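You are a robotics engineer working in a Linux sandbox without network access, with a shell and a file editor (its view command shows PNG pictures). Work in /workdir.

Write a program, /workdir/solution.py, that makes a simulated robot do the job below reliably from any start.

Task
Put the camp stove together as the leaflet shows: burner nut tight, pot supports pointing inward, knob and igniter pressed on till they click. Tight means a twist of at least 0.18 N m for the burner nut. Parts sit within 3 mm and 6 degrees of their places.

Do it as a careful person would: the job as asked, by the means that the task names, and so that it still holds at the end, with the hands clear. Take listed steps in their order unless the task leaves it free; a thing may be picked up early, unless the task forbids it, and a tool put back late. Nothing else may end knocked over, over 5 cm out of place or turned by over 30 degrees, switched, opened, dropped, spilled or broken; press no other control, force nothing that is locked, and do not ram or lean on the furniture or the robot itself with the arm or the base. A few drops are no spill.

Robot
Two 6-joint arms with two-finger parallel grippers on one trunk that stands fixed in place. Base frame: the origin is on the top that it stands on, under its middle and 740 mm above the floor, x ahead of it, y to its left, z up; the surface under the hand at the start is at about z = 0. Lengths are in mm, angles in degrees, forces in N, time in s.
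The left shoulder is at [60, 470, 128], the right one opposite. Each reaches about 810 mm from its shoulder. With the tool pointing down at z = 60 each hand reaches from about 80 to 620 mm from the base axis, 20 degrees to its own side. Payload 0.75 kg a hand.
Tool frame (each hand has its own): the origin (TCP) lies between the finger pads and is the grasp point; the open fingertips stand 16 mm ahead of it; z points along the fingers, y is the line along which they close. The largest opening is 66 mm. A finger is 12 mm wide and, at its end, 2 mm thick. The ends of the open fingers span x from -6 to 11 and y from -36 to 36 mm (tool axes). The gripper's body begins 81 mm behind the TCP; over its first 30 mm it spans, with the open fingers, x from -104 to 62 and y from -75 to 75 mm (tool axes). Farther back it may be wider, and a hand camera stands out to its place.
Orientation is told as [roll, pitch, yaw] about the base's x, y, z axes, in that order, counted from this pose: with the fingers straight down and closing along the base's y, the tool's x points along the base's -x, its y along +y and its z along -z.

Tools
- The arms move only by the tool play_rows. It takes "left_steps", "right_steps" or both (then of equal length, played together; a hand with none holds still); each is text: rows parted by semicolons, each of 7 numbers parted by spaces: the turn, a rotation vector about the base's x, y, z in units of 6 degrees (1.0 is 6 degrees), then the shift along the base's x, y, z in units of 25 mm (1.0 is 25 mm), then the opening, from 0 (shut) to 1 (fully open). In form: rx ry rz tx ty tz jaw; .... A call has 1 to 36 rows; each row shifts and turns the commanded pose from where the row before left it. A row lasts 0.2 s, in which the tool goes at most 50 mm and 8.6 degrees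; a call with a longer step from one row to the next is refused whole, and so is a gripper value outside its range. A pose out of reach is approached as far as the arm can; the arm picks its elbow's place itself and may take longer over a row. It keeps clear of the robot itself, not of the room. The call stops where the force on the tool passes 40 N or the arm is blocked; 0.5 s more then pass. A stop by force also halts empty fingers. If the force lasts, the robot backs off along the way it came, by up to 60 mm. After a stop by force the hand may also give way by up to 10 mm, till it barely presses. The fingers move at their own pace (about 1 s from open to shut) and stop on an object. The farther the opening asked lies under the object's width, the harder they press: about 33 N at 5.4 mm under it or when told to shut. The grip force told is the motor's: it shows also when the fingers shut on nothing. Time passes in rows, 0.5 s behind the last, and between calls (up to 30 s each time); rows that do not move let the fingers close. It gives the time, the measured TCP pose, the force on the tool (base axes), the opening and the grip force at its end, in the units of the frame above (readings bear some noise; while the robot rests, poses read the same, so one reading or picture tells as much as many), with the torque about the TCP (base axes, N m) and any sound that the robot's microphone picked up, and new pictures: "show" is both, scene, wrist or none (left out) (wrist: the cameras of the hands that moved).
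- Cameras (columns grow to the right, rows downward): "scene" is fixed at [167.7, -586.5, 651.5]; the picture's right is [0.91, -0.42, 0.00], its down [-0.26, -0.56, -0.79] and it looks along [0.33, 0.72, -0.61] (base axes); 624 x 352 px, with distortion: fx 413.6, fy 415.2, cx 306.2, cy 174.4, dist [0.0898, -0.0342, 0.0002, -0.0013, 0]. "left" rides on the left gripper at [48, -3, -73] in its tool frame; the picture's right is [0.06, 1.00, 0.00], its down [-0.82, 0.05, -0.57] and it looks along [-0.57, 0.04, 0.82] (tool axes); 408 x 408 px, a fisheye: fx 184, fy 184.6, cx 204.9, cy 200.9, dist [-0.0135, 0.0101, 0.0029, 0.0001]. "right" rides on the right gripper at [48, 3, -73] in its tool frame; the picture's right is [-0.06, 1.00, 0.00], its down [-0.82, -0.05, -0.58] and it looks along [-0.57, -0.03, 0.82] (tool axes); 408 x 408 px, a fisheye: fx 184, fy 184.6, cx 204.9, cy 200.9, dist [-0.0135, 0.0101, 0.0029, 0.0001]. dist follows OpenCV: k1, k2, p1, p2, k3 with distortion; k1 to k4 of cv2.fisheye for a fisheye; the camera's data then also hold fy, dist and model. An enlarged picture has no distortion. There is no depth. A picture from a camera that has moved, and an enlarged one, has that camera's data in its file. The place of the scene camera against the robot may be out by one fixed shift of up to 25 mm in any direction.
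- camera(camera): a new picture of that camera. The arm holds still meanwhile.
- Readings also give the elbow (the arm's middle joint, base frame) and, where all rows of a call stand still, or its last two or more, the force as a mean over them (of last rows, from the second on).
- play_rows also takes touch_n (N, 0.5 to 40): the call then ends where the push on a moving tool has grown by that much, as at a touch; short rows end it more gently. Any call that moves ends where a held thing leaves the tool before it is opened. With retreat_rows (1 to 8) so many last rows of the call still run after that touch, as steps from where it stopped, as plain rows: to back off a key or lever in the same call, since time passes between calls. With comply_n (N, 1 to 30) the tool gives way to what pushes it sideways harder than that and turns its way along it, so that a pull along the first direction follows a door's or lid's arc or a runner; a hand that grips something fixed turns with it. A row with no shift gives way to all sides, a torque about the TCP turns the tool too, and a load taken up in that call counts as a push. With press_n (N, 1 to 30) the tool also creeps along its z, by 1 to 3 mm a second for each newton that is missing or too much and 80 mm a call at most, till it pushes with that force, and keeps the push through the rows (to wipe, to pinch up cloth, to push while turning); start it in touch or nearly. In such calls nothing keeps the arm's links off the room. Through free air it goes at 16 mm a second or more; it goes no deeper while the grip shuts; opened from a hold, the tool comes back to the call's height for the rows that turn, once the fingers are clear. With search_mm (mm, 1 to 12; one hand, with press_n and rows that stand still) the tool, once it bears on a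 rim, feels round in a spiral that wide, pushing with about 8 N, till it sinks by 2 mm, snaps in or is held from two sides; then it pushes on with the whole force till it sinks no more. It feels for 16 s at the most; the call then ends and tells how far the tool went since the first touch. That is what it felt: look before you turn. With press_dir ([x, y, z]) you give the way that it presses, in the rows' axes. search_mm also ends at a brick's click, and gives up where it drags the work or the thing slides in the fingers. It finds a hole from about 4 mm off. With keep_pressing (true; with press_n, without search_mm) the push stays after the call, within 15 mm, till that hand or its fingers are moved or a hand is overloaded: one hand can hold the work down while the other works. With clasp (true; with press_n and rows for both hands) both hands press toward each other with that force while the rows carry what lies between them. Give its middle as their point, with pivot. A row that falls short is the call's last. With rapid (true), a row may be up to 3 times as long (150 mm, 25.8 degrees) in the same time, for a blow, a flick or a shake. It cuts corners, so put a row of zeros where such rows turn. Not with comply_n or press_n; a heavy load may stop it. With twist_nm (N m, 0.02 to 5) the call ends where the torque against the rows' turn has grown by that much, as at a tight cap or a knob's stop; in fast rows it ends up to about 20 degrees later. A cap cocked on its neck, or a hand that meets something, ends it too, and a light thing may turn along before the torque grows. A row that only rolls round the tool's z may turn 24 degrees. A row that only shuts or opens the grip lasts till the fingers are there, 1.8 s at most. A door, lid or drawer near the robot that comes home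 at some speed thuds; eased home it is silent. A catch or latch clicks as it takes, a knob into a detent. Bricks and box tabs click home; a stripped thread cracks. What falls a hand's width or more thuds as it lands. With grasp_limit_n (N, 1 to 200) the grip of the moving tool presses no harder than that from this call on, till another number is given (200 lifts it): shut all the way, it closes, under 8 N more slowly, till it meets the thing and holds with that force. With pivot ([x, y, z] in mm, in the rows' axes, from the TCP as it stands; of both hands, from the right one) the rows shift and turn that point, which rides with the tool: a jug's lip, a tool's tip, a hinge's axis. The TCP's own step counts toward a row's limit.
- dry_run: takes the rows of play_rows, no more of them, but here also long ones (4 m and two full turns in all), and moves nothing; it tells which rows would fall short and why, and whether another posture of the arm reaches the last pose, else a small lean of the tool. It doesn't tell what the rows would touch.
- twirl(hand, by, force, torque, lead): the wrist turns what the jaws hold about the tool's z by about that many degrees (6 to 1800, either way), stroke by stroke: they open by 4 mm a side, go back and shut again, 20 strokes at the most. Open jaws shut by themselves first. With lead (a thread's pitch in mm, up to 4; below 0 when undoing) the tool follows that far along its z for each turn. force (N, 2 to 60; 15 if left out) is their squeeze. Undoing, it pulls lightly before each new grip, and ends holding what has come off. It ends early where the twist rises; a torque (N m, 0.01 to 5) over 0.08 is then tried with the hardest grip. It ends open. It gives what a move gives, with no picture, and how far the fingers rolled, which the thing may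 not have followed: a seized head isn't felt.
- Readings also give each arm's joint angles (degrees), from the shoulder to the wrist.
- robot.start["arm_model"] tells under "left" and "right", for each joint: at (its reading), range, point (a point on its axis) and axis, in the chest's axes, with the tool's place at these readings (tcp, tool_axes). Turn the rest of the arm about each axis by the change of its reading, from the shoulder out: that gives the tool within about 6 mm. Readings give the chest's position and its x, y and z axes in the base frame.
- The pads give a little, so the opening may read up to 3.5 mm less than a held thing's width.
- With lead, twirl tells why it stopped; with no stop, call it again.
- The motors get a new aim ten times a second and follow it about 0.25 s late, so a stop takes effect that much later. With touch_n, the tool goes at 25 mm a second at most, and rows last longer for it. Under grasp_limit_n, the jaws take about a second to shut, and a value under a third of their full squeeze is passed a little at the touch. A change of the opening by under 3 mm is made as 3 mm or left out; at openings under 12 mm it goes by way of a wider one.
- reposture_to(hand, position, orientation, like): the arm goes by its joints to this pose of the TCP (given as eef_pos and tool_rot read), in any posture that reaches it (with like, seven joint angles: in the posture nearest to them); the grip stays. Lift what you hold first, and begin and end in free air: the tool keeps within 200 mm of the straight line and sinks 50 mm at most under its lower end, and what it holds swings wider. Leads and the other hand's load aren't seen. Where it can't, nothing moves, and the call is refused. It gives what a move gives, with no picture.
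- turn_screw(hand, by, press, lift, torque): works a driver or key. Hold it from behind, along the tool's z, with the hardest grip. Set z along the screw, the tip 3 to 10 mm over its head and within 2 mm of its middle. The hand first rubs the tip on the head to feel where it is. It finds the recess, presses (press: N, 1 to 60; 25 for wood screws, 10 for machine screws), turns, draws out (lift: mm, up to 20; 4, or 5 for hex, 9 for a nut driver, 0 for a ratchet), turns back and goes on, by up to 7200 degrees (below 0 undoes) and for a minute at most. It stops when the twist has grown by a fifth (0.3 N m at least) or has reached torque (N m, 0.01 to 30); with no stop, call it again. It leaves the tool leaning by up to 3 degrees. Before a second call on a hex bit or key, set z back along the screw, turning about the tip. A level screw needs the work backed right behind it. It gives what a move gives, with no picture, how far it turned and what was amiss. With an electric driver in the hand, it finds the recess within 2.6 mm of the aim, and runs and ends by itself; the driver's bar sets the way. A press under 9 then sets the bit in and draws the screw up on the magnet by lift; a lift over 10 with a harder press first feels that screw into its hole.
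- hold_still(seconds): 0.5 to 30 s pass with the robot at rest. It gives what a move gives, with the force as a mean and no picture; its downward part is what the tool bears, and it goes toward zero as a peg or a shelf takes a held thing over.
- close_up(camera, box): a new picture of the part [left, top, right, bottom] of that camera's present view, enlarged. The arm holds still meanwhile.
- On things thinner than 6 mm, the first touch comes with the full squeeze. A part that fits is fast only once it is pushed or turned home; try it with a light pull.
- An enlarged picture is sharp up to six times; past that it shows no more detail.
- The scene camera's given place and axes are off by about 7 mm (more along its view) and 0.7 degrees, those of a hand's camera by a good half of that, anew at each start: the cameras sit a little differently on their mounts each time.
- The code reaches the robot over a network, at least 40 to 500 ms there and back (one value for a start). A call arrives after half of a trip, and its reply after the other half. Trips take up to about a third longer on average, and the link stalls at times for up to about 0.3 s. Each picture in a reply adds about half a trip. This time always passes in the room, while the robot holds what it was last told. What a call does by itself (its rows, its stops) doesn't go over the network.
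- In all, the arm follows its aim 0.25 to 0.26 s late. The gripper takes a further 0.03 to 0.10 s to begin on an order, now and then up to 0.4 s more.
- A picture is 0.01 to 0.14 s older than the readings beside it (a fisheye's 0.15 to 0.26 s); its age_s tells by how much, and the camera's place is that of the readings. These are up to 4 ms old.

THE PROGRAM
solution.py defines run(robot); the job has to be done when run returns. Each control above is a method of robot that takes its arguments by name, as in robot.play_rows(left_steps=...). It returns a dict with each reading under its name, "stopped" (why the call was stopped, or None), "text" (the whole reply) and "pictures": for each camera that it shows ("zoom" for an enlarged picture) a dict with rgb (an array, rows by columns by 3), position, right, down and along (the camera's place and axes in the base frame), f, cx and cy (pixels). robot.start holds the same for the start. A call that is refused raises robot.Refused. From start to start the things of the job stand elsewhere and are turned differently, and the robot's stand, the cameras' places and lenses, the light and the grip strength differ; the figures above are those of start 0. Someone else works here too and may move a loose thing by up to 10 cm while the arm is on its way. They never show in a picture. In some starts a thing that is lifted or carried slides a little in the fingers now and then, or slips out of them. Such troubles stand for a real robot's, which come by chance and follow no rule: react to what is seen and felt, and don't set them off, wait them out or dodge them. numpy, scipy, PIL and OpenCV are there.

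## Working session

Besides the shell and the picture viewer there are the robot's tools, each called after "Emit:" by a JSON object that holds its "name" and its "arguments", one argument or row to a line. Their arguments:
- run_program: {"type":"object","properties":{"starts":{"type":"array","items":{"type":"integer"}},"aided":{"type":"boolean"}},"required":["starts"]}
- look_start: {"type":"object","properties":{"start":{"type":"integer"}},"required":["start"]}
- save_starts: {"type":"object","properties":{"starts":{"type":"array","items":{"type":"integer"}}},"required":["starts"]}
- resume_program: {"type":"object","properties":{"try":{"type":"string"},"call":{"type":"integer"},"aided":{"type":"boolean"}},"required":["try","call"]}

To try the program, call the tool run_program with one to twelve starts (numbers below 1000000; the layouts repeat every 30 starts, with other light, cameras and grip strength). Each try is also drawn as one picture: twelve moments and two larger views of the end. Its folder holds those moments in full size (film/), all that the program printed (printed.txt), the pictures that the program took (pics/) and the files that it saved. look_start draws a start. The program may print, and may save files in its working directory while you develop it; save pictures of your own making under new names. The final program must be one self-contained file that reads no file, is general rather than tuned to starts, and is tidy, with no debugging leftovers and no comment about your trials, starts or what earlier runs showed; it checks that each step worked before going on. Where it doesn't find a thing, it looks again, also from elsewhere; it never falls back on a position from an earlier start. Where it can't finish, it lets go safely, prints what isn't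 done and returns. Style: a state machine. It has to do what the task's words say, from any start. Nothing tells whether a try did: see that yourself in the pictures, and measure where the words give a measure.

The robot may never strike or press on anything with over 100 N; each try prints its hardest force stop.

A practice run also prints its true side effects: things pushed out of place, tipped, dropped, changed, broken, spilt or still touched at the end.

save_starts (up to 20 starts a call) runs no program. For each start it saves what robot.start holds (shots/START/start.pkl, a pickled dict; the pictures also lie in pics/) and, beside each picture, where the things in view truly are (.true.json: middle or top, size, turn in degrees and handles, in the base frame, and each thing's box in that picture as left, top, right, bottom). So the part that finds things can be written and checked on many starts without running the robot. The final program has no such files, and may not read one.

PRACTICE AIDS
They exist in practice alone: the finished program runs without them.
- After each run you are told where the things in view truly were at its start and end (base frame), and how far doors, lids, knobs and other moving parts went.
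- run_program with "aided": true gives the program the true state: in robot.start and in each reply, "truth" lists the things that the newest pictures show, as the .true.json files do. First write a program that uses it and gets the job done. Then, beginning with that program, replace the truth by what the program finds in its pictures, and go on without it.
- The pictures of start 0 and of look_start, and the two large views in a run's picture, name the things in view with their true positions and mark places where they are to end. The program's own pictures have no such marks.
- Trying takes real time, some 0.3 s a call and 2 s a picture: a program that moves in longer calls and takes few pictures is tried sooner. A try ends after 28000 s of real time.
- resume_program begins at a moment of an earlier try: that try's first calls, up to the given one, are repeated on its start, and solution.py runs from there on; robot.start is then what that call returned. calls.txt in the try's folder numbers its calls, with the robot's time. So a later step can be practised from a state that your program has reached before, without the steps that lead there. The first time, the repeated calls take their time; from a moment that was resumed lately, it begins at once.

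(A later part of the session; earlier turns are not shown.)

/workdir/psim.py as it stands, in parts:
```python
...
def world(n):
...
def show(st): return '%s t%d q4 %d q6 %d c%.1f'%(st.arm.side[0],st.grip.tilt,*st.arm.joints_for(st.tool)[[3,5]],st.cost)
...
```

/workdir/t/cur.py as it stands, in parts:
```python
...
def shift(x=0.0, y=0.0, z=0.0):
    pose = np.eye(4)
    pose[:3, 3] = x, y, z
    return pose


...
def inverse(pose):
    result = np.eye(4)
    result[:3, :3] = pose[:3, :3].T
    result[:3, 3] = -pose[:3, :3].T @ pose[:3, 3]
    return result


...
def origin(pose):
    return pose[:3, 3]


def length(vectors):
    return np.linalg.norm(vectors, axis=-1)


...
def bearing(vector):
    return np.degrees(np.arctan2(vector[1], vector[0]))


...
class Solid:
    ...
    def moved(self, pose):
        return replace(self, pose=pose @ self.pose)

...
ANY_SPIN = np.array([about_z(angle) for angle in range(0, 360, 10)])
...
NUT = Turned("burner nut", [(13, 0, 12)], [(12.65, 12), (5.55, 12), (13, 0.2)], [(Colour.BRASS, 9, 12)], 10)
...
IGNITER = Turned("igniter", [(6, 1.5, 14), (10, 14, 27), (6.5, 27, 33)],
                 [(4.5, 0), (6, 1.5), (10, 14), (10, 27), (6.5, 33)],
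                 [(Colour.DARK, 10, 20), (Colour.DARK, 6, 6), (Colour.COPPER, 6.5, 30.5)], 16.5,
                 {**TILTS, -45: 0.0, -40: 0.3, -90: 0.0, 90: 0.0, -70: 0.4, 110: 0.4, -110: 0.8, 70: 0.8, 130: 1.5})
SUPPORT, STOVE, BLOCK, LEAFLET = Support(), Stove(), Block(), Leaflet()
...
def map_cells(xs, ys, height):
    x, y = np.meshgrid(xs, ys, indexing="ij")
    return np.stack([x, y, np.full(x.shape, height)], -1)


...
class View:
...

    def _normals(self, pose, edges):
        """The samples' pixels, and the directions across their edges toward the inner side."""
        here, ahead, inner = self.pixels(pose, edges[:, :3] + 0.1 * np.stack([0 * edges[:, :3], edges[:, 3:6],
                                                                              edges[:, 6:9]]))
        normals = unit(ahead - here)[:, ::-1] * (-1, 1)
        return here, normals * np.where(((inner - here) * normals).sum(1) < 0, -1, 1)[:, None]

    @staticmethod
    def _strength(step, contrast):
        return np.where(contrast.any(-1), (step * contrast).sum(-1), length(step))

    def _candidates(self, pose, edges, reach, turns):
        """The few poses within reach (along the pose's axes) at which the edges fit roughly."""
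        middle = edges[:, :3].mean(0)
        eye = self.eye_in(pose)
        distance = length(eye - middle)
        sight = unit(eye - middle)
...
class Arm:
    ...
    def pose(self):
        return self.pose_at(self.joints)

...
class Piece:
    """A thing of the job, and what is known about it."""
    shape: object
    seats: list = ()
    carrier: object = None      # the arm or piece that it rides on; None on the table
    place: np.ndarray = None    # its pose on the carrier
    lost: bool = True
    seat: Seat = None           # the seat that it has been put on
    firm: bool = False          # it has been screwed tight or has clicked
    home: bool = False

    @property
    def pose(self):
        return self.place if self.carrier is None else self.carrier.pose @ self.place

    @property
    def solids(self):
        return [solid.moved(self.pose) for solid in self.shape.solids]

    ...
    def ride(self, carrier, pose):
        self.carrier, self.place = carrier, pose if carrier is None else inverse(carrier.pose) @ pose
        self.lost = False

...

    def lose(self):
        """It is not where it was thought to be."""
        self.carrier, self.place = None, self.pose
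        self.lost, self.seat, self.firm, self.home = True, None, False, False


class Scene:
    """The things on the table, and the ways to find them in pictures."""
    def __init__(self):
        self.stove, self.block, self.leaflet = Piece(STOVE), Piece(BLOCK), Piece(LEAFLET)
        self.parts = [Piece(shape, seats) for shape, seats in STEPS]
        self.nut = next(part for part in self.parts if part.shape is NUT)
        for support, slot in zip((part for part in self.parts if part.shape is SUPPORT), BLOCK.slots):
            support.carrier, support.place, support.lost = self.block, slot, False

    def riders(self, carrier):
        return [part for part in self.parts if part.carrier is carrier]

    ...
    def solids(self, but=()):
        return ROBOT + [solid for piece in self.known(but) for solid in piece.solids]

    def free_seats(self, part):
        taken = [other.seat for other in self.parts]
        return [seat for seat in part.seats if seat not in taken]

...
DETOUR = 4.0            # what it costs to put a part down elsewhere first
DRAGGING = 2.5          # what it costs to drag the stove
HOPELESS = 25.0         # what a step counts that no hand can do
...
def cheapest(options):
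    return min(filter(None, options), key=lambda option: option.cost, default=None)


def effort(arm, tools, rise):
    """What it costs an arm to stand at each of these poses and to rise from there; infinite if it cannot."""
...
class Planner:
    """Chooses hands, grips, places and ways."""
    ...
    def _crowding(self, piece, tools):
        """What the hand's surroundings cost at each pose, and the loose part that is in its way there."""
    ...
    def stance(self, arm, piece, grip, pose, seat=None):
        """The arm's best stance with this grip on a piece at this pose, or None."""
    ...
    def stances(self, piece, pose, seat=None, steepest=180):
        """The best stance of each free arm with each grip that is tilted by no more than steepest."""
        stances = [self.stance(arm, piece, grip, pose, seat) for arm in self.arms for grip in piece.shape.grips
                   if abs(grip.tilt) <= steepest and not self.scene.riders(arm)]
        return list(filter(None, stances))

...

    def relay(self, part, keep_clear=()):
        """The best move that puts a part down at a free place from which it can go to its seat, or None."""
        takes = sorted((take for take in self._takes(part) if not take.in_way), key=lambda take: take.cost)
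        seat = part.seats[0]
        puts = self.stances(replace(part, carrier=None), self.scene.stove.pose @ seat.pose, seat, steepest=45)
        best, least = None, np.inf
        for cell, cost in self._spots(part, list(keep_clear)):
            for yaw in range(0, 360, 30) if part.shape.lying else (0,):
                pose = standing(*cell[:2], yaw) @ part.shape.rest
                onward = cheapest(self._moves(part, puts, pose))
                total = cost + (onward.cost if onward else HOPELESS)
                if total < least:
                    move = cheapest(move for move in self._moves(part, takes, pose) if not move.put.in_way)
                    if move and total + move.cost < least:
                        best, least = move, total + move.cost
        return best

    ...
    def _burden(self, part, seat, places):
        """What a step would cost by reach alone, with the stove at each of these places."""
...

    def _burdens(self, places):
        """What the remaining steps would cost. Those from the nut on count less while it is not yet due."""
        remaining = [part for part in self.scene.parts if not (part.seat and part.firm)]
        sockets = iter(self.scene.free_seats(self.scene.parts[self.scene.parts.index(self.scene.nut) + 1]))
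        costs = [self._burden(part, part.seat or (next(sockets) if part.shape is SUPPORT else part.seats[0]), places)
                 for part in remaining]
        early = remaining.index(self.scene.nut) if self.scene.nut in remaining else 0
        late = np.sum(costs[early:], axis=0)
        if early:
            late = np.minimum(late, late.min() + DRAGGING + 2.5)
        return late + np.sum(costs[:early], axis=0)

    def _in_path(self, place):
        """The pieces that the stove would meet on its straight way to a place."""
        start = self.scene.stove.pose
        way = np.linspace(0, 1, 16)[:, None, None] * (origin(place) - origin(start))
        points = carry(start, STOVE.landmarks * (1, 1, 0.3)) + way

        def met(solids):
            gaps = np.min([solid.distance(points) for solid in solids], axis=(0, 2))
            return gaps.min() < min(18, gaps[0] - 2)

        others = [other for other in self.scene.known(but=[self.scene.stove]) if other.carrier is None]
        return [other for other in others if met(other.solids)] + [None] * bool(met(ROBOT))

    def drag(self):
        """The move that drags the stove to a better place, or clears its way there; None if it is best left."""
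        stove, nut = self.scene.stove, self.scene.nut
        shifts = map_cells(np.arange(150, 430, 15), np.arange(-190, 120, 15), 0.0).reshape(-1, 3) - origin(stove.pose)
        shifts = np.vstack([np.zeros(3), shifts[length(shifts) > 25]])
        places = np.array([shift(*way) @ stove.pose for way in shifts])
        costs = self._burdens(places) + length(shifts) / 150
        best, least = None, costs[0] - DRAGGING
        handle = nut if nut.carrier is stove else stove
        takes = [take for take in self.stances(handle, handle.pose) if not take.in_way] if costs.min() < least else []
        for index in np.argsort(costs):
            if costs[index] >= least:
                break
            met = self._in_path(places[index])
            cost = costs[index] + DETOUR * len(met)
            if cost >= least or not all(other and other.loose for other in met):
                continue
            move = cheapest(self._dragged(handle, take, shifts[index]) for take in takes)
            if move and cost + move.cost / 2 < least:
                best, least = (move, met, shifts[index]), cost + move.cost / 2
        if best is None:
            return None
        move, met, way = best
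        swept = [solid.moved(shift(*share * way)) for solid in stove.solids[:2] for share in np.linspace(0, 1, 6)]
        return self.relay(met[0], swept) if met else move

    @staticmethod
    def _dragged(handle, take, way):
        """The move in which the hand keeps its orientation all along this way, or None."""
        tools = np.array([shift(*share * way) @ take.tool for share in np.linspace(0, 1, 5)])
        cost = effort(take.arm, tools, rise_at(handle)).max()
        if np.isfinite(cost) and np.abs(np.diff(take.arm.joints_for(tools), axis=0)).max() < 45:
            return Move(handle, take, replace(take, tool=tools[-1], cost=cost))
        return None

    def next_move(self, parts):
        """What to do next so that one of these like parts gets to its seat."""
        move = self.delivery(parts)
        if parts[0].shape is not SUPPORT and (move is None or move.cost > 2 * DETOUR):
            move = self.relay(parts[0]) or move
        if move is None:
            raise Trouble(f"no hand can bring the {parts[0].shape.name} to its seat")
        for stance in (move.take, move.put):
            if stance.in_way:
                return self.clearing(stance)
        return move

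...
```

```bash
cd /workdir && python3 - <<'EOF'
import psim
from psim import *
arms,sc=world(14); pl=S.Planner(sc,arms)
sc.stove.ride(None,S.shift(-22,-96.7)@sc.stove.pose); print(S.bearing(-sc.stove.pose[:3,1]))
for p,seat in zip(sc.parts[:9],[p.seats[0] for p in sc.parts[:5]]+S.SOCKET_SEATS): p.ride(sc.stove,sc.stove.pose@seat.pose); p.seat=seat; p.firm=True
ig=sc.parts[9]; seat=ig.seats[0]; print(S.origin(sc.stove.pose@seat.pose))
for st in pl.stances(ig,sc.stove.pose@seat.pose,seat): print(show(st),st.in_way)
for g in ig.shape.grips:
  if g.tilt in(-45,-40,40):
    for a in arms:
        tools=sc.stove.pose@seat.pose@S.ANY_SPIN@S.inverse(g.held); e=S.effort(a,tools,28); c,_=pl._crowding(ig,tools)
        print(g.tilt,a.side,''.join('.' if np.isinf(x) else 'e' for x in e),''.join('.' if np.isinf(x) else 'c' for x in c))
EOF
```

```text
-163.0
[101.8   3.3   6.5]
l t0 q4 0 q6 -121 c0.3 None
l t10 q4 8 q6 -128 c0.7 None
r t0 q4 0 q6 47 c0.1 None
r t10 q4 -9 q6 55 c0.5 None
40 left eeeeeeeeeeeeee.......eeeeeeeeeeeee.. ....................................
40 right ..eeeeeeeeeeeee..eeeeeeeeeeeee...... ....................................
-45 left ....eeeeeeeeeeee..eeeeeeeeeeeee..... ....................................
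-45 right eeeeeeeeeeee.........eeeeeeeeeeee..e ....................................
-40 left ...eeeeeeeeeeeee...eeeeeeeeeeeee.... ....................................
-40 right eeeeeeeeeeee........eeeeeeeeeeeee..e ....................................
```

```bash
cd /workdir && cat > ed.py <<'EOF'
def sub(path, old, new, count=1):
    s=open(path).read(); assert old in s, (path, old); open(path,'w').write(s.replace(old,new,count))
def between(path, a, b, new):
    s=open(path).read(); i=s.index(a); j=s.index(b,i) if b else len(s); open(path,'w').write(s[:i]+new+s[j:])
G,SH,V,A,SC,P,J=['/workdir/src/'+n+'.py' for n in '10_geometry 20_shapes 30_vision 40_arm 50_scene 60_planner 70_job'.split()]
EOF
python3 - <<'EOF'
from ed import *
sub(P,'''    def relay(self, part, keep_clear=()):
        """The best move that puts a part down at a free place from which it can go to its seat, or None."""''','''    def relay(self, part, keep_clear=(), limit=np.inf):
        """The best move that puts a part down at a free place, counting its way on to its seat.

        Gives None unless both together cost less than the limit.
        """''')
sub(P,'''        best, least = None, np.inf
        for cell, cost in self._spots''','''        best, least = None, limit
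        for cell, cost in self._spots''')
sub(P,'''        if parts[0].shape is not SUPPORT and (move is None or move.cost > 2 * DETOUR):
            move = self.relay(parts[0]) or move''','''        if parts[0].shape is not SUPPORT and (move is None or move.cost > DETOUR + 2):
            move = self.relay(parts[0], limit=move.cost - DETOUR - 1 if move else HOPELESS) or move''')
between(P,'    def _burdens(','    def _in_path','''    def _cramping(self, place):
        """What the igniter's slanted way in would cost with the stove at this place and built up."""
        if self.scene.igniter.seat:
            return 0.0
        future = Scene()
        future.block, future.leaflet = self.scene.block, self.scene.leaflet
        future.stove.ride(None, place)
        for part in future.parts[:future.parts.index(future.igniter) + 1]:
            part.put_on(future.stove, future.free_seats(part)[0])
        planner, igniter = Planner(future, self.arms), future.igniter
        best = cheapest(planner.stance(arm, igniter, grip, igniter.pose, igniter.seat)
                        for arm in self.arms for grip in IGNITER.grips if -50 < grip.tilt < -35)
        return best.cost if best else HOPELESS

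    def _burdens(self, places):
        """What the remaining steps would cost at each place: those before the nut, and the others."""
        early, late = np.zeros((2, len(places)))
        sockets = iter(self.scene.free_seats(self.scene.supports[0]))
        for part in self.scene.parts:
            if not part.firm:
                seat = part.seat or (next(sockets) if part.shape is SUPPORT else part.seats[0])
                total = early if self.scene.parts.index(part) < self.scene.parts.index(self.scene.nut) else late
                total += self._burden(part, seat, places)
        return early, late

''')
between(P,'    def drag(self)','    @staticmethod\n    def _dragged','''    def drag(self):
        """The move that drags the stove to a better place, or clears its way there; None if it is best left."""
        stove, nut = self.scene.stove, self.scene.nut
        ways = map_cells(np.arange(160, 430, 15), np.arange(-190, 120, 15), 0.0).reshape(-1, 3) - origin(stove.pose)
        ways = np.vstack([np.zeros(3), ways[length(ways) > 25]])
        places = np.array([shift(*way) @ stove.pose for way in ways])
        early, late = self._burdens(places)
        # While earlier steps are due, a second drag can still mend the later ones.
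        cap = late.min() + DRAGGING + 3.5 if early.any() else np.inf
        bounds = early + np.minimum(late, cap) + length(ways) / 150

        def burden(index):
            return early[index] + min(late[index] + self._cramping(places[index]), cap) + length(ways[index]) / 150

        best, least = None, burden(0) - DRAGGING
        handle = nut if nut.carrier is stove else stove
        takes = [take for take in self.stances(handle, handle.pose) if not take.in_way] if bounds.min() < least else []
        for index in np.argsort(bounds):
            if bounds[index] >= least:
                break
            met = self._in_path(places[index])
            if bounds[index] + DETOUR * len(met) >= least or not all(other and other.loose for other in met):
                continue
            move = cheapest(self._dragged(handle, take, ways[index]) for take in takes)
            cost = burden(index) + DETOUR * len(met) + move.cost / 2 if move else np.inf
            if cost < least:
                best, least = (move, met, ways[index]), cost
        if best is None:
            return None
        move, met, way = best
        swept = [solid.moved(shift(*share * way)) for solid in stove.solids[:2] for share in np.linspace(0, 1, 6)]
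        return self.relay(met[0], swept) if met else move

''')
sub(SC,'''    def lose(self):''','''    def put_on(self, stove, seat, height=0.0):
        self.ride(stove, stove.pose @ seat.pose @ shift(z=height))
        self.seat = seat

    def lose(self):''')
sub(SC,'''        self.nut = next(part for part in self.parts if part.shape is NUT)
        for support, slot in zip((part for part in self.parts if part.shape is SUPPORT), BLOCK.slots):''','''        self.nut, self.igniter = (self.alike(shape)[0] for shape in (NUT, IGNITER))
        self.supports = self.alike(SUPPORT)
        for support, slot in zip(self.supports, BLOCK.slots):''')
sub(SC,'''    def riders(self''','''    def alike(self, shape):
        return [part for part in self.parts if part.shape is shape]

    def riders(self''')
sub(SC,"    firm: bool = False          # it has been screwed tight or has clicked\n    home: bool = False","    firm: bool = False          # it needs no more pressing or screwing\n    home: bool = False          # and it has been seen to sit right")
EOF
(python3 psim.py 1 0 1 2 3 4 5 6 7 > t/p1.txt 2>&1 &) ; sleep 2; python3 psim.py 1 8 9 10 11 12 13 14 > t/p2.txt 2>&1; sleep 45; cat t/p1.txt t/p2.txt
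```

```text
layout 0 [471.7  90.2]
   DRAG [-191.7 -115.2] to [280. -25.] by stove base l t10 q4 0 q6 -1 c0.0 -> l t10 q4 4 q6 -28 c0.0 = 0.2
   RELAY igniter to [115.7 -91.8]           r t-90 q4 1 q6 -95 c2.6 -> r t-90 q4 0 q6 -70 c0.1 = 2.6
   igniter                                  r t-45 q4 54 q6 -131 c1.1 -> r t-45 q4 -44 q6 -68 c0.7 = 1.8
   finish igniter l t0 q4 0 q6 -29 c0.0
   (2, np.float64(2.6), 38)
layout 1 [348.2 -93.2]
   DRAG [-173.2   53.2] to [175. -40.] by stove base r t0 q4 0 q6 4 c0.0 -> r t0 q4 0 q6 26 c0.0 = 0.0
   RELAY igniter to [381.8  14.3]           r t-90 q4 0 q6 5 c0.0 -> r t-90 q4 0 q6 -65 c0.4 = 0.4
   igniter                                  r t-45 q4 49 q6 -102 c0.7 -> r t-45 q4 33 q6 47 c0.6 = 1.3
   finish igniter r t0 q4 0 q6 3 c0.1
   (2, np.float64(1.3), 30)
layout 2 [181.   39.2]
   igniter                                  r t-45 q4 -57 q6 106 c0.8 -> r t-45 q4 -67 q6 -60 c1.0 = 1.8
   finish igniter l t0 q4 0 q6 17 c0.0
   (0, np.float64(2.8), 12)
layout 3 [186.1  88.4]
   DRAG [-11.1 -83.4] to [175.   5.] by stove base l t0 q4 0 q6 4 c0.0 -> l t0 q4 0 q6 0 c0.0 = 0.0
   igniter                                  r t-45 q4 48 q6 -146 c0.8 -> r t-45 q4 36 q6 55 c0.6 = 1.4
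   finish igniter l t0 q4 0 q6 -49 c0.0
   (1, np.float64(1.4), 15)
layout 4 [198.2 138.3]
   DRAG [-38.2 -88.3] to [160.  50.] by stove base l t0 q4 0 q6 4 c0.3 -> l t0 q4 0 q6 -4 c0.0 = 2.3
   pot support                              r t15 q4 9 q6 -36 c0.0 -> r t15 q4 -1 q6 6 c0.0 = 4.5
   RELAY igniter to [335.7   8.3]           r t-90 q4 0 q6 -24 c0.0 -> r t-90 q4 0 q6 -91 c0.1 = 0.1
   igniter                                  r t-45 q4 42 q6 -111 c0.8 -> r t-45 q4 56 q6 59 c0.8 = 1.7
   finish igniter l t0 q4 0 q6 5 c0.0
   (2, np.float64(4.5), 32)
layout 5 [ 430. -100.]
   DRAG [-180.  -15.] to [ 250. -115.] by stove base r t0 q4 0 q6 4 c0.0 -> r t0 q4 0 q6 21 c0.0 = 0.0
   RELAY igniter to [153.5  40. ]           r t90 q4 0 q6 20 c0.0 -> r t90 q4 0 q6 76 c0.1 = 0.1
   igniter                                  r t-45 q4 39 q6 -120 c0.7 -> r t-45 q4 -17 q6 -22 c0.6 = 1.4
   finish igniter r t0 q4 0 q6 66 c0.1
   (2, np.float64(1.4), 32)
layout 6 [343.  -21.6]
   pot support                              r t-15 q4 15 q6 119 c0.2 -> r t-15 q4 -3 q6 -167 c1.0 = 3.3
   RELAY igniter to [121.8  34.3]           r t-90 q4 0 q6 125 c0.2 -> r t-90 q4 0 q6 -38 c0.0 = 0.3
   igniter                                  r t-45 q4 72 q6 -110 c1.1 -> r t-45 q4 -37 q6 -56 c0.6 = 1.7
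   finish igniter r t0 q4 0 q6 58 c0.1
   (1, np.float64(3.3), 32)
layout 7 [328.9 -95.6]
   RELAY igniter to [153.5  40. ]           r t90 q4 0 q6 171 c1.4 -> r t90 q4 0 q6 76 c0.1 = 1.4
   igniter                                  r t-45 q4 39 q6 -120 c0.7 -> r t-45 q4 -30 q6 -41 c0.5 = 1.2
   finish igniter l t0 q4 0 q6 -58 c0.1
   (1, np.float64(1.4), 33)
layout 8 [ 380.2 -131. ]
   DRAG [-85.2 106. ] to [295. -25.] by stove base r t0 q4 0 q6 3 c0.0 -> r t0 q4 0 q6 19 c0.0 = 0.0
   RELAY igniter to [121.8   5.7]           l t-90 q4 0 q6 -67 c0.4 -> l t-90 q4 0 q6 38 c0.0 = 0.5
   igniter                                  l t-45 q4 -76 q6 117 c1.2 -> l t-45 q4 -35 q6 -49 c0.6 = 1.7
   finish igniter l t0 q4 0 q6 20 c0.0
   (2, np.float64(1.7), 30)
layout 9 [313.9 -10.6]
   pot support                              r t-15 q4 16 q6 114 c0.2 -> r t-15 q4 -2 q6 -169 c1.2 = 3.4
   RELAY igniter to [113.5 100. ]           r t110 q4 -4 q6 10 c0.0 -> r t110 q4 -20 q6 92 c0.2 = 0.6
   igniter                                  l t-45 q4 -37 q6 138 c0.7 -> l t-45 q4 36 q6 52 c0.6 = 1.3
   finish igniter r t0 q4 0 q6 56 c0.1
   (1, np.float64(3.4), 30)
layout 10 [301.  -56.2]
   RELAY igniter to [ 144.3 -168.2]         r t90 q4 0 q6 -102 c0.1 -> r t90 q4 0 q6 -71 c0.1 = 0.2
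   igniter                                  r t-45 q4 -33 q6 146 c0.7 -> r t-45 q4 -33 q6 -47 c0.5 = 1.2
   finish igniter l t0 q4 0 q6 -60 c0.1
   (1, np.float64(2.8), 34)
layout 11 [330.   0.]
   pot support                              r t-15 q4 8 q6 149 c0.3 -> r t-15 q4 -4 q6 -164 c0.8 = 3.1
   RELAY igniter to [115.7  71.8]           r t90 q4 0 q6 7 c0.4 -> r t90 q4 0 q6 52 c0.0 = 0.4
   igniter                                  l t-45 q4 -54 q6 128 c0.8 -> l t-45 q4 39 q6 53 c0.6 = 1.5
   finish igniter l t0 q4 0 q6 -58 c0.1
   (1, np.float64(3.1), 42)
layout 12 [431.6 -77. ]
   RELAY gas knob to [130.  60.]            r t0 q4 0 q6 48 c0.0 -> r t0 q4 0 q6 2 c0.0 = 0.0
   DRAG [-166.6   52. ] to [265. -25.] by stove base r t0 q4 0 q6 -2 c0.0 -> r t0 q4 0 q6 16 c0.0 = 0.0
   RELAY igniter to [421.8 -14.3]           r t110 q4 -18 q6 64 c0.1 -> r t110 q4 3 q6 -11 c0.0 = 0.5
   igniter                                  l t-45 q4 -47 q6 99 c0.7 -> l t-45 q4 -34 q6 -47 c0.6 = 1.2
   finish igniter l t0 q4 0 q6 22 c0.0
   (3, np.float64(1.4), 31)
layout 13 [458.1 -14.9]
   DRAG [-58.1 -40.1] to [400. -55.] by stove base r t20 q4 0 q6 1 c0.0 -> r t20 q4 -1 q6 3 c0.0 = 0.4
   pot support                              r t-15 q4 16 q6 110 c0.2 -> r t-15 q4 3 q6 166 c1.0 = 3.2
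   RELAY igniter to [244.3 -11.8]           r t-90 q4 0 q6 5 c0.0 -> r t-90 q4 0 q6 39 c0.0 = 0.0
   igniter                                  l t-45 q4 39 q6 -120 c0.6 -> l t-45 q4 -42 q6 -66 c0.7 = 1.3
   finish igniter l t0 q4 0 q6 10 c0.0
   (2, np.float64(3.2), 27)
layout 14 [232.  101.7]
   DRAG [ -42.  -186.7] to [190. -85.] by stove base l t10 q4 0 q6 -2 c0.0 -> l t10 q4 2 q6 -15 c0.0 = 0.2
   RELAY igniter to [315.7   8.3]           r t90 q4 0 q6 32 c0.0 -> r t90 q4 0 q6 89 c0.1 = 0.1
   igniter                                  r t-45 q4 42 q6 -113 c0.7 -> r t-45 q4 -67 q6 -55 c1.0 = 1.7
   finish igniter r t0 q4 0 q6 79 c0.1
   (2, np.float64(2.7), 26)
```

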